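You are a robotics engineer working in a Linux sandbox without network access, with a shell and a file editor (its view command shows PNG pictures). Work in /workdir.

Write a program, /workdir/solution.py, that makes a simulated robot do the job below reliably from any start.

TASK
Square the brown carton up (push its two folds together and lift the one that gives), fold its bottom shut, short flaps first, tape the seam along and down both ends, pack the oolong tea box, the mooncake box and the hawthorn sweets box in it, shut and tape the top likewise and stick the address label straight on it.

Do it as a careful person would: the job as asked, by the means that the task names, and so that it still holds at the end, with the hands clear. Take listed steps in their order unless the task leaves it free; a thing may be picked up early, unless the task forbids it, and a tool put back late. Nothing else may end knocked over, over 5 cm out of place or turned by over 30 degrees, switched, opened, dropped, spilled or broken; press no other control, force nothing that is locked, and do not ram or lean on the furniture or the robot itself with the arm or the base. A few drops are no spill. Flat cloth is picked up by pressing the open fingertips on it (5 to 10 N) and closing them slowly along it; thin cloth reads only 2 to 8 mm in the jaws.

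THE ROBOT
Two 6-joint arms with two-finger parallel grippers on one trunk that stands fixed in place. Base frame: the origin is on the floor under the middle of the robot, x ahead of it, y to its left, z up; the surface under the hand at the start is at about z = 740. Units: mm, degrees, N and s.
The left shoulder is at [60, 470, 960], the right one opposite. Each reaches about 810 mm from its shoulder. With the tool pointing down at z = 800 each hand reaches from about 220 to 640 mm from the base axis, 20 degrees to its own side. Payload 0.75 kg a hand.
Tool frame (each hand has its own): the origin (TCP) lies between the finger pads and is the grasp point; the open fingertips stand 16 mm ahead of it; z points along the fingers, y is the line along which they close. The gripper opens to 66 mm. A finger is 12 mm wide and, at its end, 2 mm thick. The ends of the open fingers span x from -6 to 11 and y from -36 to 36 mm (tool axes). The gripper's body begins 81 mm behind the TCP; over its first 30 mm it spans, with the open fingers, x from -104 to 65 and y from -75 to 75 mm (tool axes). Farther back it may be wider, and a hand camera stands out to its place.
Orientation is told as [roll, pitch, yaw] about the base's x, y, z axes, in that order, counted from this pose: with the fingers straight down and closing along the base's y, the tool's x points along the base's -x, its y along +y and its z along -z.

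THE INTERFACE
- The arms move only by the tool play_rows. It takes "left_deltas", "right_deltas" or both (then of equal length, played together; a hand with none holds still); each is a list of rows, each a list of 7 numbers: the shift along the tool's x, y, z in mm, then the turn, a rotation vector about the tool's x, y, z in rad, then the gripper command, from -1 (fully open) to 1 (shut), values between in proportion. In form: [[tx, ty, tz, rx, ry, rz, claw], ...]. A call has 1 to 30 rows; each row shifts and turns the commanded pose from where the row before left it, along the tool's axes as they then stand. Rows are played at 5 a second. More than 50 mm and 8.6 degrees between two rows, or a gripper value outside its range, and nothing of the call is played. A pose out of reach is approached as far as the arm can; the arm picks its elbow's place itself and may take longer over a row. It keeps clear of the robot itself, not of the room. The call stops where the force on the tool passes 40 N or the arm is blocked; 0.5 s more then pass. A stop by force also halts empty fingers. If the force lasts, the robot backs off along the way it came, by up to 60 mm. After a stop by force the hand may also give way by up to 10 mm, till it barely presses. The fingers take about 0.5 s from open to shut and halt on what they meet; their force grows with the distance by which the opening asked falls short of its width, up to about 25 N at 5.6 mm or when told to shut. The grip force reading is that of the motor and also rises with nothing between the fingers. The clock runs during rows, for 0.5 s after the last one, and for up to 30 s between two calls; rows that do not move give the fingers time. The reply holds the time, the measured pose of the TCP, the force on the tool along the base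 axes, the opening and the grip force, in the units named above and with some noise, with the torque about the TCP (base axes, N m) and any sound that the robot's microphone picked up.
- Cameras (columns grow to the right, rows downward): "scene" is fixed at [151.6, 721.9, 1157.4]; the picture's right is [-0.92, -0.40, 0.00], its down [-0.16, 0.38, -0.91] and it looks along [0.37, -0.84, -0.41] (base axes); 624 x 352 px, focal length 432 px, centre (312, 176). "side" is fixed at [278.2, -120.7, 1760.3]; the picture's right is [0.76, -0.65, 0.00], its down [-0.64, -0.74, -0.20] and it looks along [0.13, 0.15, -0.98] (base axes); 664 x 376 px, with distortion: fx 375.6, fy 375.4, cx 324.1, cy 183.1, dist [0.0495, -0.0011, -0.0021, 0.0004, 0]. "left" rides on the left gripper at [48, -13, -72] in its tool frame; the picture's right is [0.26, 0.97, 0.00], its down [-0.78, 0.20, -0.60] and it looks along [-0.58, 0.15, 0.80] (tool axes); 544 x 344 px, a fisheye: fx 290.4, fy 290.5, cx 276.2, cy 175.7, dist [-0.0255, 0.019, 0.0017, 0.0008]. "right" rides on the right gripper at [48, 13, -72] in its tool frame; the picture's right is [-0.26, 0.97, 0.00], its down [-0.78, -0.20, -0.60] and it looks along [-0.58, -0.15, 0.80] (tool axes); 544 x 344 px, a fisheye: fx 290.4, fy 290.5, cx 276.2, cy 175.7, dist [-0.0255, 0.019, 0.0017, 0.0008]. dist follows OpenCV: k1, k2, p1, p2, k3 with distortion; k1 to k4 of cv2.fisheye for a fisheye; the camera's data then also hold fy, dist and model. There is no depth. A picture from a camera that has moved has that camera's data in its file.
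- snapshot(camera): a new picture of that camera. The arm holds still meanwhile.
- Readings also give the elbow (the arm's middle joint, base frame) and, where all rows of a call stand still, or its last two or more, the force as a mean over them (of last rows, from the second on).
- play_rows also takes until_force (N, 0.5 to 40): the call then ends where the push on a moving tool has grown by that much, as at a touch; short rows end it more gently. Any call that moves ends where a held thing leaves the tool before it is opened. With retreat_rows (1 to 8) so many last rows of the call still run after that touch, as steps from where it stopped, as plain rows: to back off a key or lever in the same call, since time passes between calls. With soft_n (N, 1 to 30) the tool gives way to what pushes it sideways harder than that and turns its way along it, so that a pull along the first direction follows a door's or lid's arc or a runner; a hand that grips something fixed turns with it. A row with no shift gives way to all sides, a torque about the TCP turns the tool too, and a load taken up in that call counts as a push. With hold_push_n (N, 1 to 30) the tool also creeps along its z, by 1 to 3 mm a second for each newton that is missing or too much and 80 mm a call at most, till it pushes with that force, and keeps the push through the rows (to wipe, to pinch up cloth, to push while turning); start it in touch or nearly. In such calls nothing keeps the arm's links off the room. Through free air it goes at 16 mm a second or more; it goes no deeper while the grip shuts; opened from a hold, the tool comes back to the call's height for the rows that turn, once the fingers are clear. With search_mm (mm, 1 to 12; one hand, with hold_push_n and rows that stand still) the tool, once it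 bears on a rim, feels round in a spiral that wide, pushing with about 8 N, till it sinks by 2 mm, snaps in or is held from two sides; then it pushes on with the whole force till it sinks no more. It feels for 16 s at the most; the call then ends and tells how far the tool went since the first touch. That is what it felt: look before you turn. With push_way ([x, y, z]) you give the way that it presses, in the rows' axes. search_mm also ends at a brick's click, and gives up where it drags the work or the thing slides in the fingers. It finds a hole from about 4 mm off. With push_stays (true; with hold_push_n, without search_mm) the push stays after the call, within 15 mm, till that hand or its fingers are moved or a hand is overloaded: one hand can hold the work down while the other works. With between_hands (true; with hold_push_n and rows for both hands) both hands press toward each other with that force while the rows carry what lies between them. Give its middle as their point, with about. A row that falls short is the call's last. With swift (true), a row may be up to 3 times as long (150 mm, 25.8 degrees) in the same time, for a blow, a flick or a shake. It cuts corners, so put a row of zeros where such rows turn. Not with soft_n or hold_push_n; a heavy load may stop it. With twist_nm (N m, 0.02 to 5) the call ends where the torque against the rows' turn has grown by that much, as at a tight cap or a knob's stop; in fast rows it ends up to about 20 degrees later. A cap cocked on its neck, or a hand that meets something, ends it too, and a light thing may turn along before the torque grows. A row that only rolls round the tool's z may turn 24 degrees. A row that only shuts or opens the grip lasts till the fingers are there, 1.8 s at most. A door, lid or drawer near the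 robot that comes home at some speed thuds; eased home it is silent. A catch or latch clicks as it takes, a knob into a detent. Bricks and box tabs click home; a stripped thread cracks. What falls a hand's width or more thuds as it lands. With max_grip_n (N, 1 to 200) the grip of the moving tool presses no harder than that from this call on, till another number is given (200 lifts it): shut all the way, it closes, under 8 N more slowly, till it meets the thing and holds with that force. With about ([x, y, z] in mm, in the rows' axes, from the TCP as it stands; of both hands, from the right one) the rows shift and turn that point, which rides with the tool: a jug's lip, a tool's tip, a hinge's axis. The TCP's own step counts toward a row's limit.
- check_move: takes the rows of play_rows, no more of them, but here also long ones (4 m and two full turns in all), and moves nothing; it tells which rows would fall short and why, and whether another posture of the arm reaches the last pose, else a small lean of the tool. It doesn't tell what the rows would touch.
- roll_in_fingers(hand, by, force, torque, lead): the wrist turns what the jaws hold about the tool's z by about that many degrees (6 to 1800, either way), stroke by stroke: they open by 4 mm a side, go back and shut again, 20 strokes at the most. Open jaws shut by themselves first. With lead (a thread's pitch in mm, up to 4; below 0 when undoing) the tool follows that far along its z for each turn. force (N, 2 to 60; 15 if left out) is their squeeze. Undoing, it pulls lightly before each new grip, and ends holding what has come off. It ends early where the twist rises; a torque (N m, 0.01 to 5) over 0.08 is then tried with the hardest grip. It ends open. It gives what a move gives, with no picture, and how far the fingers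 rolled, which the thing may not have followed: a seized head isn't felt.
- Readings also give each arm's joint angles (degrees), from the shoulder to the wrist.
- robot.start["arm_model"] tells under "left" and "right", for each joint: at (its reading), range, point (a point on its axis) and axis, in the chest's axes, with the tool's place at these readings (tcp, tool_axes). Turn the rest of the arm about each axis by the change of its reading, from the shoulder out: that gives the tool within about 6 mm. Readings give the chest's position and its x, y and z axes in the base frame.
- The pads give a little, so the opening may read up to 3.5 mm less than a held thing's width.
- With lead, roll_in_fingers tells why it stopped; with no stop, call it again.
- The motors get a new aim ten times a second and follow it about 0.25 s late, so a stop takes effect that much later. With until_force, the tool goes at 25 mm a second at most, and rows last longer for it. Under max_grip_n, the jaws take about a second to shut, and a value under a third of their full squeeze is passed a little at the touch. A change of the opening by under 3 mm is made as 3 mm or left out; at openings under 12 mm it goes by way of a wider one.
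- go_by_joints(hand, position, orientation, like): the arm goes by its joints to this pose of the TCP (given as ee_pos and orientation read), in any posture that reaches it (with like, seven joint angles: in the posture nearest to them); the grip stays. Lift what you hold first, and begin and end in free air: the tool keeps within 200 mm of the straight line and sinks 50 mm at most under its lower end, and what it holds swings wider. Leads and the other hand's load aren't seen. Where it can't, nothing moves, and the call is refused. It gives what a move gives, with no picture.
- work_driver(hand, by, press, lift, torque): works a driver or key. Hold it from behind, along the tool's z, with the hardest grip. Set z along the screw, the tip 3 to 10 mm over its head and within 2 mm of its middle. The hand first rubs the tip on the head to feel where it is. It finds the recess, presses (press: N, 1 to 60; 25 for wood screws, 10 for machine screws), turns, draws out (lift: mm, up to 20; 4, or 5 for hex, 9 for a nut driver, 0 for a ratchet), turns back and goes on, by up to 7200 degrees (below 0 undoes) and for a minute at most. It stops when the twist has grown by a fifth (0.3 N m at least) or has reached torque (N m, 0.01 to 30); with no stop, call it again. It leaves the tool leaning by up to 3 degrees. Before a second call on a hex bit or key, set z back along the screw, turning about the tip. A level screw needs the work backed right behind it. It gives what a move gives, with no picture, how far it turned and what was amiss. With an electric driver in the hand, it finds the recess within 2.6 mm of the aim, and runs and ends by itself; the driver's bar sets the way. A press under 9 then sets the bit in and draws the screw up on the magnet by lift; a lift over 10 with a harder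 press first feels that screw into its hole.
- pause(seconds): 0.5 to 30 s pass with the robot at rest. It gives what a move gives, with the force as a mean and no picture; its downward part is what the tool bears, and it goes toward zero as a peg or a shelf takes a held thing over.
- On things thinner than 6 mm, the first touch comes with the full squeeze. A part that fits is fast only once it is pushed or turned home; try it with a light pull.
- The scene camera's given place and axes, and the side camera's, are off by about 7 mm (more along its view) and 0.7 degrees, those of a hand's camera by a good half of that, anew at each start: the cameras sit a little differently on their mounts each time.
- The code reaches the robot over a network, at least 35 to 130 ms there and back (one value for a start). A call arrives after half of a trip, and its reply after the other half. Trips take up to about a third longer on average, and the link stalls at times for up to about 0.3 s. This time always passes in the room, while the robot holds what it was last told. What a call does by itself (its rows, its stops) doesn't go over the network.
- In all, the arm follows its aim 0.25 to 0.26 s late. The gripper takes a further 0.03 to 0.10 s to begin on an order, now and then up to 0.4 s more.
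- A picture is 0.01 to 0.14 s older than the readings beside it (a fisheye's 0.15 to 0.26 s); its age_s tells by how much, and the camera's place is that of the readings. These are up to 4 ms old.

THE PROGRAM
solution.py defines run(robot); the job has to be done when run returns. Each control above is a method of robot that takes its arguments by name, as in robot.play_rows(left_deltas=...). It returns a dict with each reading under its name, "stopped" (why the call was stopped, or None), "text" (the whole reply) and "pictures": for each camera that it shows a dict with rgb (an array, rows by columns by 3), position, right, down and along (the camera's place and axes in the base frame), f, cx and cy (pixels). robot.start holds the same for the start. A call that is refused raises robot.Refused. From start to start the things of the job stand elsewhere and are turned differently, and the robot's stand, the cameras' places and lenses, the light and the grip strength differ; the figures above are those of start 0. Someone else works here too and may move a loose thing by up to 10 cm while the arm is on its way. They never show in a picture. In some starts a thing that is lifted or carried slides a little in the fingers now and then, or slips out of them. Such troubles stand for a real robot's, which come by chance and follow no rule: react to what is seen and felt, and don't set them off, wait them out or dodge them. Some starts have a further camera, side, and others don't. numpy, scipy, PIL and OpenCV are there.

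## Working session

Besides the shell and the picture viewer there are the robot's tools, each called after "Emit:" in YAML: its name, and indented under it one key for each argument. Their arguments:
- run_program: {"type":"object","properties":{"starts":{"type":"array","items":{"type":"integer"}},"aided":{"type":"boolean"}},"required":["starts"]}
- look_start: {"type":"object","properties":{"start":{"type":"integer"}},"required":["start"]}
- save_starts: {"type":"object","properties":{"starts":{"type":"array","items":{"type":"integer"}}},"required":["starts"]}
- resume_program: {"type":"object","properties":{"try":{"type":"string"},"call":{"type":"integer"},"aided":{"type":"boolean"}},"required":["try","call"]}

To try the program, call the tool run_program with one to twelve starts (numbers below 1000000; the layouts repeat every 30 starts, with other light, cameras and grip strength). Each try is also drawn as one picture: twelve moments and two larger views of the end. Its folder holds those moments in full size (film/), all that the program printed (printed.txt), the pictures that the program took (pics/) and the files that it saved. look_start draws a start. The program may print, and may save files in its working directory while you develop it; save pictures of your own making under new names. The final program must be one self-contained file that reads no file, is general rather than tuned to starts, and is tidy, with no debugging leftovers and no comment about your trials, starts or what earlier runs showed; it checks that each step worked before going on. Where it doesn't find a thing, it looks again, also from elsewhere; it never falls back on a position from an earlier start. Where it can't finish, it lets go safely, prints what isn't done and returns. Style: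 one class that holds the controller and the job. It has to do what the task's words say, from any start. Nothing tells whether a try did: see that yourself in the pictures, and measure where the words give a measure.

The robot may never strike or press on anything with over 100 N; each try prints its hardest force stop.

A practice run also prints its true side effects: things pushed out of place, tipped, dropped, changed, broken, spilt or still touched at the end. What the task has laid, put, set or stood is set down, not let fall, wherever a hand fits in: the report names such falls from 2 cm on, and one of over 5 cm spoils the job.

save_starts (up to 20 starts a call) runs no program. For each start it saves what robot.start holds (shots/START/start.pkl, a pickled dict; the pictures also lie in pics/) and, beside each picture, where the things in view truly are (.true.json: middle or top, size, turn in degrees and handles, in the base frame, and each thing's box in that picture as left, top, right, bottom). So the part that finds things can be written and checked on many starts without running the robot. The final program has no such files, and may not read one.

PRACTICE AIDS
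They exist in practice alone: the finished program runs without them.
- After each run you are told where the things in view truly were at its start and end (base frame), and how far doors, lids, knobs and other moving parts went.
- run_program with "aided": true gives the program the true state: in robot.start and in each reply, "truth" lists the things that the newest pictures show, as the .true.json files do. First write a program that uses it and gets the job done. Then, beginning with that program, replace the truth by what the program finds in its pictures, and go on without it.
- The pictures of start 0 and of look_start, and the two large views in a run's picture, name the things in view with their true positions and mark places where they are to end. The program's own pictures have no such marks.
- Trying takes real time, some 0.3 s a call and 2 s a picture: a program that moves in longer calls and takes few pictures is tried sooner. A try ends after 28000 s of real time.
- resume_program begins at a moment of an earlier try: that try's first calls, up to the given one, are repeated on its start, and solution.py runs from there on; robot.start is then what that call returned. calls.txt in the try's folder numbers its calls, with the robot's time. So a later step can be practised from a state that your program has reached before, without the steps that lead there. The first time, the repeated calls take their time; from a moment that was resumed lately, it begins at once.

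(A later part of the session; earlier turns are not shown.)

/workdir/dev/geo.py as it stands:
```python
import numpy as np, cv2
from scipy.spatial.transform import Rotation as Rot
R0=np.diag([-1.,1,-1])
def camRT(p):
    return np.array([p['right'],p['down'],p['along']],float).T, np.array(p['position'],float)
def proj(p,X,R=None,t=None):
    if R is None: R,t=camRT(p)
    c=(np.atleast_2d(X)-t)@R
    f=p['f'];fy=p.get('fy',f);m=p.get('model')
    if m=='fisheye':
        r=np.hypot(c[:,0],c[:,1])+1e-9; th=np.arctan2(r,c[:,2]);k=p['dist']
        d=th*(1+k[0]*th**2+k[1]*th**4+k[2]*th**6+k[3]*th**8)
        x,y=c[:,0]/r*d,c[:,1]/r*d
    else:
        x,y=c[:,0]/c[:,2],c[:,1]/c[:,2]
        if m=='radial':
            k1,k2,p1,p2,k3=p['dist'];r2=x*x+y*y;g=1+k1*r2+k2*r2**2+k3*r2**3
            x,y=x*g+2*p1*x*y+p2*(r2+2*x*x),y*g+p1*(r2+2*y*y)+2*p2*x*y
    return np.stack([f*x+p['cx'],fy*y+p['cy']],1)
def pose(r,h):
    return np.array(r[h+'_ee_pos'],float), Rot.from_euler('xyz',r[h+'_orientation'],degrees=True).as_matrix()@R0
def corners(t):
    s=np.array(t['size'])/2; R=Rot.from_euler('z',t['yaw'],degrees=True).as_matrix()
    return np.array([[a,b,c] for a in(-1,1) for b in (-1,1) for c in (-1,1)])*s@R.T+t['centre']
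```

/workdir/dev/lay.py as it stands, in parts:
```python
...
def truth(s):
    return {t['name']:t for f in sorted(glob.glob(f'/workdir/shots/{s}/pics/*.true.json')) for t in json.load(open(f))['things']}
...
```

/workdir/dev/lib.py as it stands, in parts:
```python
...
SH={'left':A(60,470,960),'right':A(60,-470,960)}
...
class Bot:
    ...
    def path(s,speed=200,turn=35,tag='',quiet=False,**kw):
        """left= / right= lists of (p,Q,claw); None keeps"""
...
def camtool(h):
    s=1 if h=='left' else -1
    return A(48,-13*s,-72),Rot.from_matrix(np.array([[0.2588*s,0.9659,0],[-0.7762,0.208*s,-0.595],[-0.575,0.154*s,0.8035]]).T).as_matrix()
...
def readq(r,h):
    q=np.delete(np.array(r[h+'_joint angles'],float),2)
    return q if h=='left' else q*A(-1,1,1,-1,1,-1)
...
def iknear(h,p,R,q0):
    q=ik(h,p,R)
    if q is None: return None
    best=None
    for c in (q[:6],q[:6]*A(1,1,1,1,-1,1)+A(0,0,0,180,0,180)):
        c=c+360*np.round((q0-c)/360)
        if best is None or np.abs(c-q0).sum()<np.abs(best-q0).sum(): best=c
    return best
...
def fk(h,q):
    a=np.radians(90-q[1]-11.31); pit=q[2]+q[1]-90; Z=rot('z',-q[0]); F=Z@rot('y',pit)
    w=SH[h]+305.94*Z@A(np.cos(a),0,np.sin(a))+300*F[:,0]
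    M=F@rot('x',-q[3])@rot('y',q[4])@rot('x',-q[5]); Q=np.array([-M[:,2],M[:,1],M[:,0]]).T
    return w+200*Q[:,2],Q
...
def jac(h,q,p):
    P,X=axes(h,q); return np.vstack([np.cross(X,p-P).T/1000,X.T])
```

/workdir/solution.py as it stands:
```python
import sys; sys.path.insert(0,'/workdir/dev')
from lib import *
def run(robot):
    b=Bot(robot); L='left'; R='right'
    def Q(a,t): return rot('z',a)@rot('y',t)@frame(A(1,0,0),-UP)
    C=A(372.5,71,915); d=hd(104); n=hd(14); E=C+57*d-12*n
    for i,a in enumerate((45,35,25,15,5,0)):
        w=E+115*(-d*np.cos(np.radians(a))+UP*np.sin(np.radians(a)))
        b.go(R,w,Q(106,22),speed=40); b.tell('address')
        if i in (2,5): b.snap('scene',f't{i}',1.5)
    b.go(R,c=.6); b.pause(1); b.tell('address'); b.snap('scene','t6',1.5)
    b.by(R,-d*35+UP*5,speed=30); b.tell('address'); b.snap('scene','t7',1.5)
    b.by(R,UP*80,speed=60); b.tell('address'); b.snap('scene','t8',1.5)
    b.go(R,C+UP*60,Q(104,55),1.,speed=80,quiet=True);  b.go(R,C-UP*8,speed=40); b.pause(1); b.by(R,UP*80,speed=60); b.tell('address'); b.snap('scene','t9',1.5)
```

```bash
cd /workdir && for r in 026 028 029 034 035 037 038 039; do echo "=== $r"; tail -n +3 runs/${r}_start7/solution.py; done
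```

```text
=== 026
def run(robot):
    b=Bot(robot); tl,tr=14,40
    c=b.truth['brown carton']; C=A(*c['centre']); C[2]=740; ex=hd(c['yaw']); Z=rot('z',c['yaw']+90); E=A(-6,0,16)
    QL=Z@rpy(0,-tl,-90); QR=Z@rpy(0,-tr,90)
    lf=C-100*ex; rf=C+240*ex; H=C+100*ex+UP*3
    L=lambda d,z:lf-ex*d+UP*z-QL@E; R=lambda d,z:rf+ex*d+UP*z-QR@E
    b.path(left=[(L(12,150),QL,.4),(L(12,40),)],right=[(R(12,150),QR,.4),(R(12,40),)],quiet=True)
    b.path(left=[(L(12,2),QL)],right=[(R(12,4),QR)],speed=100,quiet=True)
    b.press({'left':-UP,'right':-UP},n=3,rows=7)
    pl,pr=b.cmd['left'][0]+ex*28,b.cmd['right'][0]-ex*40
    b.path(left=[(pl,)],right=[(pr,)],speed=60); b.ang()
    b.path(right=[(pr+UP*50-ex*8,)],speed=60); b.ang()
    if b.truth['brown carton left wall']['now']<5: return
    def R(th,pre,tan=0):
        rad=ex*np.cos(np.radians(th))+UP*np.sin(np.radians(th)); Q=Z@rpy(0,-np.interp(th,[0,70,135],[tr,tr,20]),90)
        return (H+rad*(140-pre)-Q@E,Q)
    def Lw(th):
        Q=Z@rpy(0,-np.interp(th,[30,80],[tl,33]),-90); return (pl+QL@A(0,0,16)-Q@A(0,0,16)-ex*np.interp(th,[30,80],[0,8]),Q)
    for ths in ([25,35],[50,65,80],[92,100]):
        b.path(left=[Lw(t) for t in ths],right=[R(t,np.interp(t,[20,60,90],[28,18,10])) for t in ths],speed=80,tag=str(ths[-1])); b.ang()
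    b.snap('scene','s105',1.5)
    p=b.cmd['left'][0]
    b.path(left=[(p-ex*35+UP*30,),(p-ex*110+UP*200,)],quiet=True);b.ang()
    for ths in ([115,125],[135]):
        b.path(right=[R(t,8) for t in ths],speed=80,tag=str(ths[-1])); b.ang()
    b.snap('scene','s135',1.5)
    b.path(right=[R(t,0) for t in (125,115,105,95)]+[R(85,-15),R(85,-60)],speed=80); b.ang()
    b.pause(3); b.ang()
=== 028
def run(robot):
    b=Bot(robot); E=A(-6,0,16); ex=A(0,-1,0); H=A(416,-2,743)
    def R(th,pre,sh,t=36):
        rad=ex*np.cos(np.radians(th))+UP*np.sin(np.radians(th)); Q=rpy(0,-t,90)
        return (H+ex*sh+rad*(146-pre)-Q@E,Q)
    b.path(right=[R(125,10,-4),R(135,6,10)],speed=60); b.ang()
    b.path(right=[R(145,3,30)],speed=60); b.ang()
    b.path(right=[R(160,0,55)],speed=60); b.ang(); b.snap('scene','s160',1.5)
    b.path(right=[R(t,0,55) for t in (145,130,115)],speed=80); b.ang()
    b.path(right=[R(t,0,55) for t in (105,95)]+[R(88,-15,55),R(80,-50,55)],speed=80); b.ang()
    b.pause(3); b.ang()
=== 029
def run(robot):
    b=Bot(robot); E=A(-6,0,16); ex=A(0,-1,0); H=A(416,-2,743)
    def R(th,pre,sh,t=36):
        rad=ex*np.cos(np.radians(th))+UP*np.sin(np.radians(th)); Q=rpy(0,-t,90)
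        return (H+ex*sh+rad*(146-pre)-Q@E,Q)
    b.pause(12); b.ang()
    b.path(right=[R(t,0,30) for t in (135,125,115,105,95)]+[R(88,-15,30),R(80,-50,30)],speed=60); b.ang()
    b.pause(3); b.ang(); b.snap('scene','sq',1.5)
=== 034
def run(robot):
    b=Bot(robot); L='left'
    Q=lambda a:rot('y',a)@frame(hd(-20),UP)
    p=A(343,127,888)
    swing(b,left=(A(330,330,1010),Q(30),-1.))
    b.path(left=[(A(265,160,950),Q(25)),(A(270,150,898),Q(22)),(A(310,135,892),Q(17))],quiet=True)
    b.go(L,p,Q(10),speed=80); b.settle(L,p,speed=80); b.ang()
    b.go(L,c=1.,max_grip_n=200); b.pause(.5); b.show('grip',[L]); b.ang()
    for a,w in((25,A(350,125,960)),(60,A(400,110,1010)),(100,A(460,90,980))):
        b.go(L,w,Q(a),speed=100); b.ang(); b.tell('back wall')
    b.snap('scene','t1',1.5)
    b.go(L,A(460,90,932),speed=40); b.ang()
    b.go(L,None,Q(92),speed=40); b.ang()
    b.go(L,c=0.); b.pause(.5); b.by(L,-80*b.cmd[L][1][:,2],speed=80); b.ang()
    b.snap('scene','t2',1.5)
=== 035
def run(robot):
    b=Bot(robot); L='left'
    b.by(L,UP*50,quiet=True)
    C=A(372,90.5,908); S={'left':1,'right':-1}
    def hand(h,th,r=45,off=5,tilt=25):
        s=S[h]; t=np.radians(th); Q=rot('y',-10)@rot('x',-s*tilt)@R0
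        p=C+A(10,s*(100-r*np.sin(t)+off*np.cos(t)),r*np.cos(t)+off*np.sin(t))
        return (tip(p,Q),Q,1.)
    both=lambda W:{h:[hand(h,*w) for w in W] for h in SH}
    swing(b,**{h:hand(h,0,130,40) for h in SH})
    b.path(**both([(0,45,25)]),speed=100)
    for th in (10,30,50,70,90,110,125,140,150):
        b.path(**both([(th-10,),(th,)]),speed=60,quiet=th not in(30,90,140,150)); b.ang()
    b.snap('scene','t1',1.5)
    b.pause(4); b.show(); b.ang()
    b.path(**both([(120,),(90,),(60,)]),speed=60); b.ang()
    b.path(**both([(0,100,10)]),speed=100,quiet=True); b.pause(5); b.ang()
    b.snap('scene','t2',1.5)
=== 037
def run(robot):
    b=Bot(robot); L='left'
    C=A(372,90.5,908); S={'left':1,'right':-1}
    def hand(h,th,r=45,off=5,tilt=25):
        s=S[h]; t=np.radians(th); Q=rot('y',-10)@rot('x',-s*tilt)@R0
        p=C+A(25,s*(100-r*np.sin(t)+off*np.cos(t)),r*np.cos(t)+off*np.sin(t))
        return (tip(p,Q),Q,1.)
    both=lambda W:{h:[hand(h,*w) for w in W] for h in SH}
    for th in (150,160,170,180):
        b.path(**both([(th,50,5,10)]),speed=60,quiet=th<170); b.ang()
    b.pause(3); b.ang()
    b.path(**both([(140,50,5,10),(110,45,5,18),(80,),(50,)]),speed=100,quiet=True); b.ang()
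    b.pause(5); b.ang()
    b.path(**both([(80,),(110,45,5,18),(140,50,5,10),(170,50,5,10)]),speed=100); b.ang()
    b.pause(15); b.ang()
    b.path(**both([(140,50,5,10),(110,45,5,18),(80,),(50,)]),speed=100,quiet=True); b.ang()
    b.path(**both([(0,100,10)]),speed=100,quiet=True); b.pause(10); b.ang()
=== 038
def run(robot):
    b=Bot(robot); L='left'; R='right'
    C=A(381.5,83,912); S={'left':1,'right':-1}; Z=rot('z',-1)
    QQ={L:Z@rpy(0,-33,-90),R:Z@rpy(0,-38,90)}
    def hand(h,th,r=52,off=5,y=None):
        s=S[h]; t=np.radians(th); Q=QQ[h]
        if y is None: y=np.interp(th,[40,90],[0,10])
        p=C+Z@A(s*(70-r*np.sin(t)+off*np.cos(t)),s*y,r*np.cos(t)+off*np.sin(t))
        return (tip(p,Q),Q,1.)
    both=lambda W:{h:[hand(h,*w) for w in W] for h in SH}
    b.path(left=[(A(400,260,1080),None)],right=[(A(340,-90,1080),None)],quiet=True)
    swing(b,**{h:hand(h,0,130,40,70) for h in SH},quiet=True)
    b.path(**both([(0,110,30),(0,42,30)]),speed=100,quiet=True)
    for th in (10,30,50,70,90,100,108):
        if b.path(**both([(th-10,),(th,)]),speed=60,quiet=th not in(30,50,70,100,108)): return
        b.ang()
    b.snap('scene','t1',1.5)
    b.path(**both([(80,),(50,),(20,)]),speed=60,quiet=True); b.ang()
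    b.pause(3); b.ang()
=== 039
def run(robot):
    b=Bot(robot); L='left'; R='right'
    C=A(372.5,82,915); d=hd(99); n=hd(9)
    Q=rot('z',9)@rpy(0,-48,90)
    b.by(L,-UP*7,quiet=True)
    b.go(R,tip(C-18*n-60*d-UP*2,Q),Q,speed=60); b.ang()
    b.go(R,tip(C-60*d,Q),Q,-.1,speed=30); b.ang()
    b.go(R,tip(C-60*d-UP*26,Q),speed=30); b.ang()
    b.by(L,UP*90,speed=60,quiet=True); b.show('',[R]); b.ang()
    g=A(436,356,769); G=rot('z',12); al=np.radians(55)
    Qg=frame(A(np.cos(al),0,-np.sin(al)),A(0,1,0)); pg=A(-55,-19,-7); b.mem['grip']=(pg,Qg)
    p=g+G@pg; Q=G@Qg
    b.go(L,A(400,300,1020),quiet=True)
    swing(b,left=(p+UP*120,Q,-.6),quiet=True); b.go(L,p+UP*35,speed=100,quiet=True); b.settle(L,p,Q,speed=60)
    b.go(L,c=1,quiet=True); b.pause(1); b.show('grip',[L])
    b.by(L,UP*280,speed=120,quiet=True); gunrep(b,d); b.ang()
    def gun(w,beta):
        G=gunR(d,beta); return (w+G@(pg-ROLLER),G@Qg)
    b.path(left=[gun(C+d*120+UP*70,40),gun(C+d*15+UP*50,15)],speed=120); gunrep(b,d)
    b.path(left=[gun(C+d*15+UP*12,15)],speed=60); gunrep(b,d)
    b.path(left=[gun(C+d*15-UP*12,15)],speed=40); gunrep(b,d); b.ang(); b.snap('scene','t0',1.5)
    b.path(left=[gun(C+d*90-UP*12,15)],speed=40); gunrep(b,d); b.ang(); b.snap('scene','t1',1.5); b.snap('right','t2',1.5)
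    print([n for n in b.truth if 'carton' not in n])
```

View /workdir/start0/pics/000_scene.png

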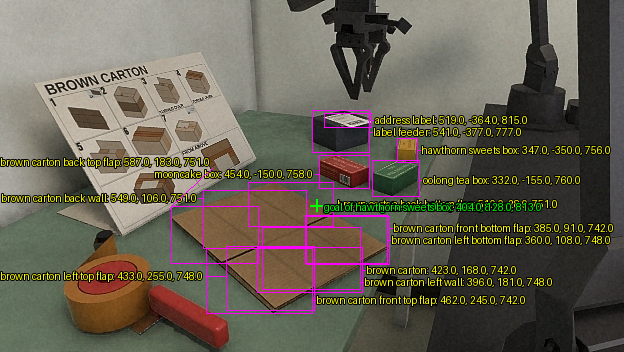

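View /workdir/start0/pics/000_side.png

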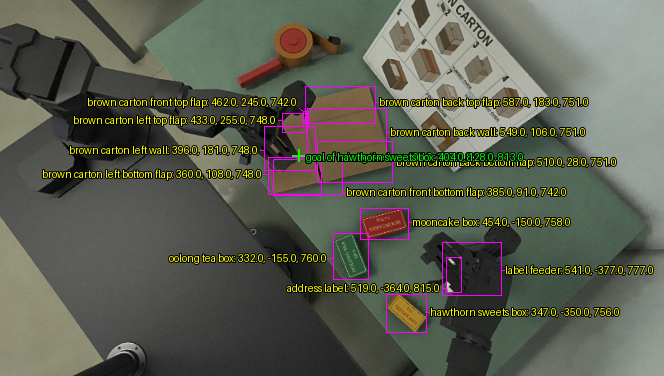

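```bash
cd /workdir && cat > dev/t.py <<'E'
import sys; sys.path.insert(0,'/workdir/dev')
from lib import *
np.set_printoptions(precision=2)
for s in (7,13,22):
  d=pickle.load(open(f'runs/032_start{s}/data.pkl','rb'))
  for h in SH:
    E=[];T=[];D=[];prev=None;G=[]
    for x in d['D']:
        q=readq(x['r'],h); qc=iknear(h,*x['cmd'][h],q); P,Q=pose(x['r'],h)
        F=np.r_[x['r'].get(h+'_mean force',x['r'][h+'_wrist_force']),x['r'][h+'_wrist_torque']]
        qr=iknear(h,P,Q,q)
        if prev is not None: E.append(qc-qr);T.append(jac(h,q,P).T@F);D.append(qc-prev); G.append(jac(h,q,P)[2,1])
        prev=qc
    E,T,D,G=map(np.array,(E,T,D,G))
    K=-(E*T).sum(0)/(E*E).sum(0)
    print(s,h,'K Nm/deg',K,'res',(T+K*E).std(0))
    ok=np.abs(D)>3
    print('     up',np.array([E[D[:,j]>3,j].mean() for j in range(6)]),'dn',np.array([E[D[:,j]<-3,j].mean() for j in range(6)]),'sd',np.array([np.abs(E[ok[:,j],j]).std() for j in range(6)]),'q-qr',np.abs(q-qr).max())
  o=np.argsort(G); print(np.c_[G,E[:,1],np.sign(D[:,1]),E[:,2],np.sign(D[:,2])][o][::3].T)
E
python3 dev/t.py; cat runs/033_start7/solution.py | tail -n +3;  tail -n +3 runs/042_start7/solution.py; tail -n +3 runs/043_start7/solution.py
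```

```text
7 left K Nm/deg [ 0.3   0.1   1.76 -0.04 -0.47 -0.01] res [0.41 0.41 0.67 0.18 0.69 0.03]
     up [ 0.4   0.76  0.15 -0.26 -0.06  0.56] dn [ 0.28 -0.66 -0.72 -0.56 -0.45  0.18] sd [0.25 0.36 0.34 0.29 0.31 0.32] q-qr 0.127249956833424
7 right K Nm/deg [ 0.61  0.35  1.62  0.06 -0.56 -0.01] res [0.46 0.43 0.94 0.21 0.66 0.03]
     up [ 0.36  0.47  0.44 -0.42  0.14  0.47] dn [ 0.14 -1.28 -0.17 -0.39 -0.23  0.27] sd [0.16 0.47 0.23 0.38 0.25 0.34] q-qr 0.24081915054179603
[[-0.51 -0.49 -0.47 -0.45 -0.43 -0.42 -0.41 -0.4  -0.39 -0.37 -0.33]
 [ 0.2   0.42 -1.37 -1.07  0.76  0.63 -1.54  0.48  0.72 -0.92  0.72]
 [ 1.    1.   -1.   -1.    1.    1.   -1.    1.    1.   -1.    1.  ]
 [-0.11  0.06  0.38  0.2  -0.88 -0.4  -0.    0.54 -0.16  0.4  -0.35]
 [-1.   -1.    1.    1.   -1.   -1.    1.    1.   -1.    1.   -1.  ]]
13 left K Nm/deg [ 0.16  0.2   1.53 -0.03 -0.97  0.01] res [0.48 0.31 0.84 0.2  0.65 0.03]
     up [ 0.07  0.75  0.16 -0.4   0.05  0.26] dn [-0.02 -0.89 -0.44 -0.27 -0.21 -0.  ] sd [0.14 0.32 0.23 0.22 0.19 0.27] q-qr 0.2659146640310155
13 right K Nm/deg [ 0.52  0.53  1.79 -0.1  -0.32  0.03] res [0.5  0.32 0.53 0.19 0.56 0.03]
     up [-0.    0.4   0.26  0.36 -0.12 -0.06] dn [-0.28 -1.09 -0.36  0.15 -0.3  -0.54] sd [0.15 0.41 0.15 0.25 0.19 0.35] q-qr 0.1434828182543768
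[[-0.53 -0.49 -0.47 -0.46 -0.43 -0.42 -0.41 -0.39 -0.35 -0.35 -0.29]
 [ 0.27 -1.26  0.02  0.13 -1.29  0.61 -1.09 -0.91 -0.82 -0.59 -1.11]
 [ 1.   -1.    1.    1.   -1.    1.   -1.   -1.   -1.   -1.   -1.  ]
 [-0.23 -0.48  0.12 -0.37  0.32 -0.36  0.14 -0.31  0.29 -0.47  0.17]
 [-1.   -1.   -1.   -1.    1.   -1.    1.   -1.    1.   -1.    1.  ]]
22 left K Nm/deg [ 0.29  0.4   1.23  0.01 -0.27  0.01] res [0.32 0.41 0.6  0.19 0.48 0.03]
     up [ 0.38  0.71  0.15 -0.31 -0.22  0.77] dn [ 0.32 -0.75 -0.68 -0.52 -0.4   0.58] sd [0.3  0.33 0.33 0.37 0.36 0.47] q-qr 0.3103989416469404
22 right K Nm/deg [ 0.19  0.2   2.05  0.01 -0.44  0.02] res [0.5  0.47 0.86 0.19 0.78 0.03]
     up [ 0.17  0.59  0.21 -0.32  0.14  0.39] dn [-0.05 -1.11 -0.41 -0.34 -0.32  0.  ] sd [0.1  0.33 0.25 0.56 0.25 0.56] q-qr 0.07362015295730764
[[-0.55 -0.53 -0.49 -0.48 -0.44 -0.43 -0.42 -0.41 -0.38 -0.34 -0.27]
 [ 0.67  0.56 -1.4   0.66  0.66 -1.   -1.13 -0.91  0.13 -1.06 -0.59]
 [ 1.    1.   -1.    1.    1.   -1.   -1.   -1.    1.   -1.   -1.  ]
 [-0.73 -0.18  0.25 -0.34 -0.49 -0.56  0.21 -0.07  0.07  0.54 -0.12]
 [-1.   -1.    1.   -1.   -1.   -1.    1.    1.    1.    1.    1.  ]]
def run(robot):
    b=Bot(robot); C=A(416,131,813); g=40
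    def hand(h,c,a,gap):
        s=1 if h=='left' else -1; R=rot('y',a)
        u=R@rot('y',-30)@A(0,0,-1); z=A(0,-s,0)*np.cos(np.radians(g))+u*np.sin(np.radians(g))
        x=-unit(u-z*(z@u)); Q=np.array([x,np.cross(z,x),z]).T
        return (c+R@A(0,s*(103+gap),22)-Q@A(6,0,16),Q,-1.)
    both=lambda L:{h:[hand(h,*w) for w in L] for h in SH}
    T=A(400,50,861); o=-12
    for w in [(C,0,o),(C+UP*40,0,o),(C+UP*90,30,o),(T+UP*50,60,o),(T+UP*25,90,o)]:
        b.path(**both([w]),speed=100); b.ang()
        if w[1]>0 and b.truth['brown carton']['centre'][2]<745 and not DRY: return
    b.snap('scene','t1',1.5)
    b.path(**both([(T-UP*4,90,o)]),speed=40); b.ang()
    b.path(**both([(T,90,40)]),speed=80); b.ang()
    b.snap('scene','t2',1.5)
def run(robot):
    b=Bot(robot); L='left'; R='right'
    def Q(a,t): return rot('z',a)@rot('y',t)@frame(A(1,0,0),SG*UP)
    c=A(651,-282,815); u=hd(11); p=c-57*u+2*u
    C=A(372.5,71,915); d=hd(104)
    for SG in (): span(R,[(p-50*u+UP*100,Q(11,25)),(p,Q(11,15)),(p-90*u+UP*200,Q(11,15)),(C-55*d+UP*20,Q(104,20))],SG)
    SG=-1
    b.go(R,A(400,-200,1050),quiet=True)
    w=(p-50*u+UP*100,Q(11,25)); b.joints(R,*w,like=tolike(iknear(R,*w,A(-23,17,123,-25,-27,108)),R)); b.go(R,c=0.,quiet=True)
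    b.go(R,p-45*u,Q(11,15),quiet=True); b.settle(R,p-45*u+UP*4,quiet=True); b.by(R,45*u,speed=50); b.settle(R,p+UP*4); b.snap(R,'t0',1.5)
    b.go(R,c=1.); b.pause(1); b.tell('label'); b.snap(R,'t1',1.5)
    b.by(R,-40*u+UP*8,speed=40); b.tell('label'); b.snap('scene','t2',1.5)
    b.by(R,-60*u+UP*20,speed=40); b.tell('label')
    b.by(R,UP*170); b.tell('label'); b.snap(R,'t3',1.5); b.snap('scene','t4',1.5)
    b.go(R,C-55*d+UP*80,Q(104,20)); b.tell('label'); b.snap('scene','t5',1.5)
def run(robot):
    b=Bot(robot); L='left'; R='right'
    def Q(a,t): return rot('z',a)@rot('y',t)@frame(A(1,0,0),-UP)
    C=A(372.5,71,915); d=hd(104); n=hd(14); E=C+57*d-12*n
    for i,a in enumerate((45,35,25,15,5,0)):
        w=E+115*(-d*np.cos(np.radians(a))+UP*np.sin(np.radians(a)))
        b.go(R,w,Q(106,22),speed=40); b.tell('address')
        if i in (2,5): b.snap('scene',f't{i}',1.5)
    b.go(R,c=.6); b.pause(1); b.tell('address'); b.snap('scene','t6',1.5)
    b.by(R,-d*35+UP*5,speed=30); b.tell('address'); b.snap('scene','t7',1.5)
    b.by(R,UP*80,speed=60); b.tell('address'); b.snap('scene','t8',1.5)
    b.go(R,C+UP*60,Q(104,55),1.,speed=80,quiet=True);  b.go(R,C-UP*8,speed=40); b.pause(1); b.by(R,UP*80,speed=60); b.tell('address'); b.snap('scene','t9',1.5)
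```

```bash
cd /workdir && python3 dev/lay.py >/dev/null; python3 - <<'E'
import sys; sys.path.insert(0,'/workdir/dev')
from lay import *
for s in range(30):
    T=truth(s); f=lambda n:next((' %4.0f %4.0f %4.0f |'%(*t['centre'][:2],t['yaw']) for k,t in T.items() if k==n or (n!='brown carton' and n in k and 'goal' not in k and 'centre' in t)),'      -         |')
    print('%2d'%s,f('brown carton'),f('leaflet'),f('gun'),f('feeder'),f('address'))
print([ (k,t) for k,t in truth(7).items() if 'carton' not in k or 'leaf' in k][:9])
E
```

```text
 0   423  168  -26 |       -         |       -         |   541 -377 -120 |   519 -364 -120 |
 1   458  223   -2 |       -         |       -         |   640 -209  -74 |   615 -217  -74 |
 2   408  167  -87 |       -         |       -         |       -         |   597 -187 -121 |
 3   497  159  -81 |       -         |   585  451   -3 |       -         |   670 -201  -73 |
 4   424  128 -111 |       -         |       -         |   549 -267  -83 |   523 -270  -83 |
 5   365  127  -73 |       -         |   490  383   -4 |   550 -290 -101 |   525 -285 -101 |
 6   392  182  -18 |       -         |       -         |   600 -147 -100 |   575 -143 -100 |
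 7   420  109  -88 |       -         |       -         |       -         |   651 -282  -79 |
 8       -         |   707   50  -77 |   448  400    9 |       -         |   592 -298 -103 |
 9   386  150   13 |       -         |       -         |   566 -259  -53 |   545 -274  -53 |
10   401  149 -104 |   768  103  -95 |   467  468   27 |       -         |   603 -198 -124 |
11   507  212 -103 |       -         |   544  434   10 |       -         |   650 -230  -90 |
12   429   83 -132 |       -         |       -         |       -         |   517 -317  -88 |
13   415  170  -90 |       -         |   444  434   10 |       -         |   550 -230  -90 |
14   415   79 -123 |       -         |       -         |       -         |   576 -344 -120 |
15       -         |       -         |       -         |   607 -142 -121 |   585 -129 -121 |
16   489  154  -89 |       -         |   437  385   15 |   446 -326  -87 |   420 -327  -87 |
17   377  174 -102 |   684   97  -97 |       -         |       -         |   575 -221  -90 |
18       -         |       -         |       -         |   628 -154  -90 |   602 -154  -90 |
19   363  140   -3 |       -         |   465  389   13 |       -         |   629 -196 -111 |
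20   369   79  -98 |       -         |       -         |   541 -253  -96 |   516 -250  -96 |
21   398   71    3 |       -         |       -         |   521 -369 -100 |   495 -365 -100 |
22   451  111  -78 |       -         |       -         |       -         |   616 -223  -67 |
23   400  146  -59 |       -         |       -         |   570 -205  -80 |   545 -210  -80 |
24   472  214  -84 |       -         |       -         |   636 -247  -70 |   611 -256  -70 |
25   411  148  -80 |       -         |       -         |   488 -159  -61 |   466 -172  -61 |
26   374  173  -99 |       -         |       -         |   608 -155 -116 |   585 -144 -116 |
27   465  170  -90 |       -         |   494  434   10 |   626 -230  -90 |   600 -230  -90 |
28   402  125  -20 |       -         |       -         |       -         |   643 -198  -85 |
29   409  165   11 |       -         |   424  420   14 |       -         |   567 -252 -121 |
[('oolong tea box', {'name': 'oolong tea box', 'centre': [336.0, -268.0, 760.0], 'size': [105.0, 54.0, 40.0], 'yaw': 60.0, 'tilt': 0, 'foot_top_z': [740.0, 780.0], 'box': [388, 189, 444, 234]}), ('mooncake box', {'name': 'mooncake box', 'centre': [459.0, -354.0, 758.0], 'size': [110.0, 56.0, 36.0], 'yaw': 76.0, 'tilt': 0, 'foot_top_z': [740.0, 776.0], 'box': [418, 139, 472, 173]}), ('hawthorn sweets box', {'name': 'hawthorn sweets box', 'centre': [320.0, -436.0, 756.0], 'size': [85.0, 45.0, 32.0], 'yaw': -87.0, 'tilt': 0, 'foot_top_z': [740.0, 772.0], 'box': [468, 198, 516, 226]}), ('address label', {'name': 'address label', 'centre': [651.0, -282.0, 815.0], 'size': [76.0, 114.0, 0.0], 'yaw': -79.0, 'tilt': 0, 'foot_top_z': [814.0, 816.0], 'box': [381, 46, 429, 98]})]
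```

```bash
cd /workdir && cat > dev/t.py <<'E'
import sys; sys.path.insert(0,'/workdir/dev')
from lay import *
np.set_printoptions(precision=2)
PRO={'table':(0,0),'card':(.38,-.2),'tape':(.57,-.47),'yellow':(.42,-.8),'red':(1.,0),'green':(-.3,-.15),'grey':(.16,.11)}
COL=np.array([(90,140,90),(60,110,170),(0,128,255),(0,255,255),(0,0,255),(0,255,0),(128,128,128),(0,0,0),(255,255,255)],np.uint8)
tiles=[]
for s in range(30):
    st=pickle.load(open(f'shots/{s}/start.pkl','rb')); line='%2d'%s
    for c,p in st['pictures'].items():
        L=np.log(cv2.GaussianBlur(p['rgb'].astype(np.float32),(0,0),1)+4); ch=np.dstack([L[...,0]-L[...,1],L[...,2]-L[...,1]])
        X,Y=np.meshgrid(np.arange(290,570,6),np.arange(-480,480,6)); u=proj(p,np.c_[X.ravel(),Y.ravel(),np.full(X.size,740)]).round().astype(int)
        H,W=L.shape[:2]; u=u[(u[:,0]>=0)&(u[:,0]<W)&(u[:,1]>=0)&(u[:,1]<H)]
        z=ch[u[:,1],u[:,0]]; g=L[u[:,1],u[:,0],1]; ok=g>np.percentile(g,80)-.6; z,g=z[ok],g[ok]
        m=np.median(z[z[:,0]<np.percentile(z[:,0],30)],0)
        for i in range(4): near=np.linalg.norm(z-m,axis=1)<.07; m=np.median(z[near],0)
        lev=np.median(g[near]); line+=' | %s %5.2f %5.2f %3.0f %2.0f%%'%(c[:2],*m,np.exp(lev),100*near.mean())
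        k=np.linalg.norm((ch-m)[:,:,None]-np.array(list(PRO.values())),axis=3).argmin(2)
        k[(k==6)&(L[...,1]>lev+.1)]=8; k[((k==6)&(L[...,1]<lev-.35))|(L.max(2)<lev-1.3)]=7
        if s in(1,8,17,23,25,26) : tiles.append(cv2.resize(COL[k],(312,176),interpolation=cv2.INTER_NEAREST)); tiles.append(cv2.resize(p['rgb'][...,::-1],(312,176)))
    if s%3==2 or s in(25,26): print(line)
tiles+=[tiles[0]*0]*(-len(tiles)%6)
cv2.imwrite('v/m.png',np.vstack([np.hstack(tiles[i:i+6]) for i in range(0,len(tiles),6)]))
E
python3 dev/t.py
```

```text
 2 | sc -0.16 -0.15  92 49% | ri -0.18 -0.12  94 60% | le -0.17 -0.14  91 37% | si -0.21 -0.11  90 43%
 5 | sc -0.19 -0.14 101 44% | ri -0.19 -0.17 103 56% | le -0.18 -0.18  90 50% | si -0.15 -0.17  91 44%
 8 | sc -0.18 -0.18 108 49% | ri -0.20 -0.15  98 55% | le -0.24 -0.15  95 42% | si -0.12 -0.22  96 52%
11 | sc -0.16 -0.17  97 44% | ri -0.08 -0.23  96 59% | le -0.20 -0.16 113 34% | si -0.17 -0.16  96 49%
14 | sc -0.15 -0.21 100 46% | ri -0.17 -0.22  90 57% | le -0.21 -0.21  98 54% | si -0.17 -0.24 100 48%
17 | sc -0.21 -0.15  99 54% | ri -0.24 -0.13 101 57% | le -0.19 -0.14  99 53% | si -0.16 -0.17  94 59%
20 | sc -0.15 -0.20 171 54% | ri -0.15 -0.20 101 65% | le -0.19 -0.19 104 59% | si -0.16 -0.20 100 52%
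23 | sc -0.09 -0.25 109 49% | ri -0.52 -0.03 112 53% | le -0.10 -0.25 106 50% | si -0.17 -0.21 107 52%
25 | sc -0.10 -0.22  99 40% | ri -0.08 -0.25  88 42% | le -0.10 -0.21  94 45% | si -0.12 -0.25  96 42%
26 | sc -0.12 -0.19  99 66% | ri -0.15 -0.19  96 60% | le -0.17 -0.19 109 54% | si -0.16 -0.19 103 58%
29 | sc -0.21 -0.14 102 52% | ri -0.21 -0.10 100 64% | le -0.17 -0.13 106 48% | si -0.20 -0.11 106 60%
```

View /workdir/v/m.png

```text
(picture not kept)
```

```bash
cd /workdir && mkdir -p dev/src
cat > dev/src/00_base.py <<'E'
"""Makes up a brown carton, packs three boxes in it, tapes it shut and labels it.

Lengths are in mm, angles in degrees, forces in N. Places are in the base frame. The pose of a
thing on the table is (x, y, heading). The pose of a hand is the TCP and a matrix whose columns
are the tool's axes.
"""
import itertools

import cv2
import numpy as np
from scipy.ndimage import distance_transform_edt, gaussian_filter1d, map_coordinates
from scipy.optimize import least_squares
from scipy.spatial.transform import Rotation


# ---------------------------------------------------------------------------------- geometry

def vec(*values):
    return np.array(values, float)


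AHEAD, LEFTWARD, UP = np.eye(3)
TABLE = 740.0


def norm(v):
    return np.linalg.norm(v, axis=-1)


def unit(v):
    return v / norm(v)


def cos(angle):
    return np.cos(np.radians(angle))


def sin(angle):
    return np.sin(np.radians(angle))


def wrap(angle, period=360):
    return (angle + period / 2) % period - period / 2


def heading(angle):
    return vec(cos(angle), sin(angle), 0)


def bearing(v):
    return np.degrees(np.arctan2(v[1], v[0]))


def turn(axis, angle=1.0):
    """The rotation by angle times the length of axis."""
    return cv2.Rodrigues(np.radians(angle) * np.asarray(axis, float))[0]


def turn_of(matrix):
    """The rotation vector of a matrix."""
    return np.degrees(Rotation.from_matrix(matrix).as_rotvec())


def frame(along, closing):
    """Tool axes with the fingers pointing one way and closing as nearly as can be another."""
    z = unit(along)
    y = unit(closing - z * (z @ closing))
    return np.column_stack([np.cross(y, z), y, z])


def placed(points, pose):
    """Points of a thing, given in its own axes from the table top, in the base frame."""
    return points @ turn(UP, pose[2]).T + (pose[0], pose[1], TABLE)


def aim(place=None, axes=None, claw=None, push=None):
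    """A waypoint of a hand. What is left out stays as it was; push is the force to exert."""
    given = {'place': place, 'axes': axes, 'claw': claw, 'push': push}
    return {key: value for key, value in given.items() if value is not None}


def tip_aim(place, axes, claw=None, push=None, corner=0):
    """A waypoint given by the fingertips: by their middle, or by a corner along the tool's x."""
    return aim(place - axes @ vec(6 * corner, 0, 16), axes, claw, push)


def opening(width):
    return 1 - width / 33


# -------------------------------------------------------------------------------------- arms
# The six joints of either arm are counted in the left arm's sense.

HANDS = LEFT, RIGHT = 'left', 'right'
SIDE = {LEFT: 1, RIGHT: -1}
SHOULDER = {LEFT: vec(60, 470, 960), RIGHT: vec(60, -470, 960)}
JOINT_SENSE = {LEFT: np.ones(6), RIGHT: vec(-1, 1, 1, -1, 1, -1)}
UPPER_ARM, FOREARM, HAND_LENGTH, ELBOW_SET = 305.94, 300.0, 200.0, 11.31
JOINT_LOW, JOINT_HIGH = vec(-175, -104, 2, -175, -105, -175), vec(175, 70, 178, 175, 126, 175)
JOINT_STIFFNESS = vec(1.0, 2.0, 2.0, 0.5, 0.5, 0.3)  # N m per degree
TOOL_DOWN = np.diag([-1.0, 1.0, -1.0])
OPEN, SHUT = -1.0, 1.0
NO_PUSH = np.zeros(3)


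def links(hand, q):
    """The elbow, the wrist, and the frames of the waist, the forearm, the wrist and the tool."""
    waist = turn(UP, -q[0])
    elbow = SHOULDER[hand] + UPPER_ARM * waist @ vec(sin(q[1] + ELBOW_SET), 0, cos(q[1] + ELBOW_SET))
    forearm = waist @ turn(LEFTWARD, q[1] + q[2] - 90) @ turn(AHEAD, -q[3])
    flange = forearm @ turn(LEFTWARD, q[4]) @ turn(AHEAD, -q[5])
    return elbow, elbow + FOREARM * forearm[:, 0], waist, forearm, flange[:, ::-1] * (-1, 1, 1)


def forward(hand, q):
    _, wrist, _, _, axes = links(hand, q)
    return wrist + HAND_LENGTH * axes[:, 2], axes


def inverse(hand, place, axes, near=None):
    """Joint angles for a pose: nearest to near, or else with the wrist bent down.

    A pose that is too far away gives the outstretched arm, which is outside the joints' range.
    """
    wrist = place - HAND_LENGTH * axes[:, 2] - SHOULDER[hand]
    span = norm(wrist)
    lift = np.degrees(np.arctan2(wrist[2], norm(wrist[:2])) + np.arccos(np.clip(
        (UPPER_ARM ** 2 + span ** 2 - FOREARM ** 2) / (2 * UPPER_ARM * span), -1, 1)))
    bend = np.degrees(np.arccos(np.clip(
        (span ** 2 - UPPER_ARM ** 2 - FOREARM ** 2) / (2 * UPPER_ARM * FOREARM), -1, 1)))
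    forearm = turn(UP, bearing(wrist)) @ turn(LEFTWARD, bend - lift)
    m = forearm.T @ (axes * (-1, 1, 1))[:, ::-1]
    q = vec(-bearing(wrist), 90 - lift - ELBOW_SET, bend + ELBOW_SET, -bearing((-m[2, 0], m[1, 0])),
            np.degrees(np.arccos(np.clip(m[0, 0], -1, 1))), -bearing((m[0, 2], m[0, 1])))
    if near is None:
        return q
    flipped = q * (1, 1, 1, 1, -1, 1) + (0, 0, 0, 180, 0, 180)
    return near + min(wrap(q - near), wrap(flipped - near), key=lambda step: np.abs(step).sum())


def joint_margin(q):
    """How far a posture is from the joints' limits and from the outstretched arm."""
    return min((q - JOINT_LOW).min(), (JOINT_HIGH - q).min(), q[2] - ELBOW_SET - 12)


def jacobian(hand, q):
    """The shift of the TCP (m per radian) by each joint, one row a joint."""
    elbow, wrist, waist, forearm, axes = links(hand, q)
    pivots = np.array([SHOULDER[hand], SHOULDER[hand], elbow, wrist, wrist, wrist])
    ways = np.array([-UP, waist[:, 1], waist[:, 1], -forearm[:, 0], forearm[:, 1], -axes[:, 2]])
    return np.cross(ways, wrist + HAND_LENGTH * axes[:, 2] - pivots) / 1000


def camera_mount(hand):
    """The place and the axes (right, down, along) of a hand's camera in the tool frame."""
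    axes = turn(UP, -15 * SIDE[hand]) @ turn(LEFTWARD, -36.5) @ turn(UP, 90)
    return vec(48, -13 * SIDE[hand], -72), axes


def viewing(hand, eye, target, downward):
    """The waypoint that has the hand's camera at eye, with the target above the fingers."""
    offset, mount = camera_mount(hand)
    along = unit(target - eye)
    right = unit(np.cross(downward, along))
    axes = np.column_stack([right, np.cross(along, right), along]) @ turn(AHEAD, -12) @ mount.T
    return aim(eye - axes @ offset, axes)


E
cat > dev/t.py <<'E'
import sys; sys.path.insert(0,'/workdir/dev')
import lib,numpy as np,time
exec(open('dev/src/00_base.py').read())
np.set_printoptions(precision=3,suppress=True)
rng=np.random.default_rng(0)
for h in HANDS:
    q=rng.uniform(-60,60,6)+[0,0,90,0,61,0]; p,Q=forward(h,q); a,B=lib.fk(h,q); print(np.abs(p-a).max(),np.abs(Q-B).max(),inverse(h,p,Q)-q, np.abs(jacobian(h,q).T-lib.jac(h,q,p)[:3]).max())
    print(np.abs(camera_mount(h)[1]-lib.camtool(h)[1]).max())
t=time.time(); [forward(h,q) for i in range(1000)]; print(time.time()-t);t=time.time(); [inverse(h,p,Q,q) for i in range(1000)]; print(time.time()-t)
from lay import truth
for s in range(30):
    T=truth(s); print(s,' '.join('(%3.0f %4.0f %4.0f)'%(*T[n]['centre'][:2],T[n]['yaw']) if n in T else '-' for n in('oolong tea box','mooncake box','hawthorn sweets box')),end='\n' if s%2 else '  ||  ')
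E
python3 dev/t.py
```

```text
1.1368683772161603e-13 3.3306690738754696e-16 [-180.       9.259    0.     174.544   11.794  -21.454] 9.947598300641402e-17
0.00035033187700983515
3.410605131648481e-13 2.220446049250313e-16 [ 0. -0.  0.  0.  0.  0.] 1.7053025658242405e-16
0.00035033187700983515
0.05032968521118164
0.061180830001831055
0 (332 -155   71) (454 -150  154) (347 -350   99)  ||  1 (386 -261   65) (628 -356  155) (402  -63 -173)
2 (307 -172  124) (438 -179  -65) (479 -358  -35)  ||  3 (364 -234  -35) (522 -164  -95) (487 -322  -51)
4 (517 -423 -174) (345 -193   24) (247 -393  169)  ||  5 (412 -178 -109) (616  -77  160) (329 -351  171)
6 (314 -410  -59) (369 -169  -71) (444 -395  177)  ||  7 (336 -268   60) (459 -354   76) (320 -436  -87)
8 (365 -222   90) (467 -236 -120) (328 -450   85)  ||  9 (410 -220  -86) (486   -8 -151) (308 -360  159)
10 (335 -212 -171) (610   57   89) (430 -298   -4)  ||  11 (558 -117 -166) (545 -281  122) (368 -303   88)
12 (506 -463  163) (411 -255  -68) (294 -324  -78)  ||  13 (303 -147 -143) (432 -288   20) (292 -296  145)
14 (287 -456  -83) (415 -224 -141) (414 -455   34)  ||  15 (338 -228  -90) (447 -181  -34) (413 -371  -69)
16 (384 -142 -139) (327    2  -73) (308 -294 -141)  ||  17 (529 -394   57) (490 -171   86) (365 -168  128)
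18 (414 -301  -96) (498 -257  -84) (627 -378  139)  ||  19 (326  -96  169) (450 -136  -87) (429 -261 -167)
20 (357 -410   52) (314 -248   73) (597 -126  150)  ||  21 (369 -201    7) (586 -146  174) (354 -314 -118)
22 (377 -229  -12) (465 -383 -125) (314 -371  -27)  ||  23 (325 -342   35) (379 -170 -103) (575 -333 -173)
24 (341 -125    2) (483 -253  107) (347 -344 -133)  ||  25 (296 -173  -18) (519 -315    9) (381 -387   14)
26 (318 -155  -88) (420 -189  -61) (417 -349    5)  ||  27 (350 -166   69) (450 -229   91) (471 -385  -44)
28 (303 -188  -66) (441 -179  174) (370 -373 -138)  ||  29 (307 -133  126) (429 -243 -111) (432 -365  -34)
```

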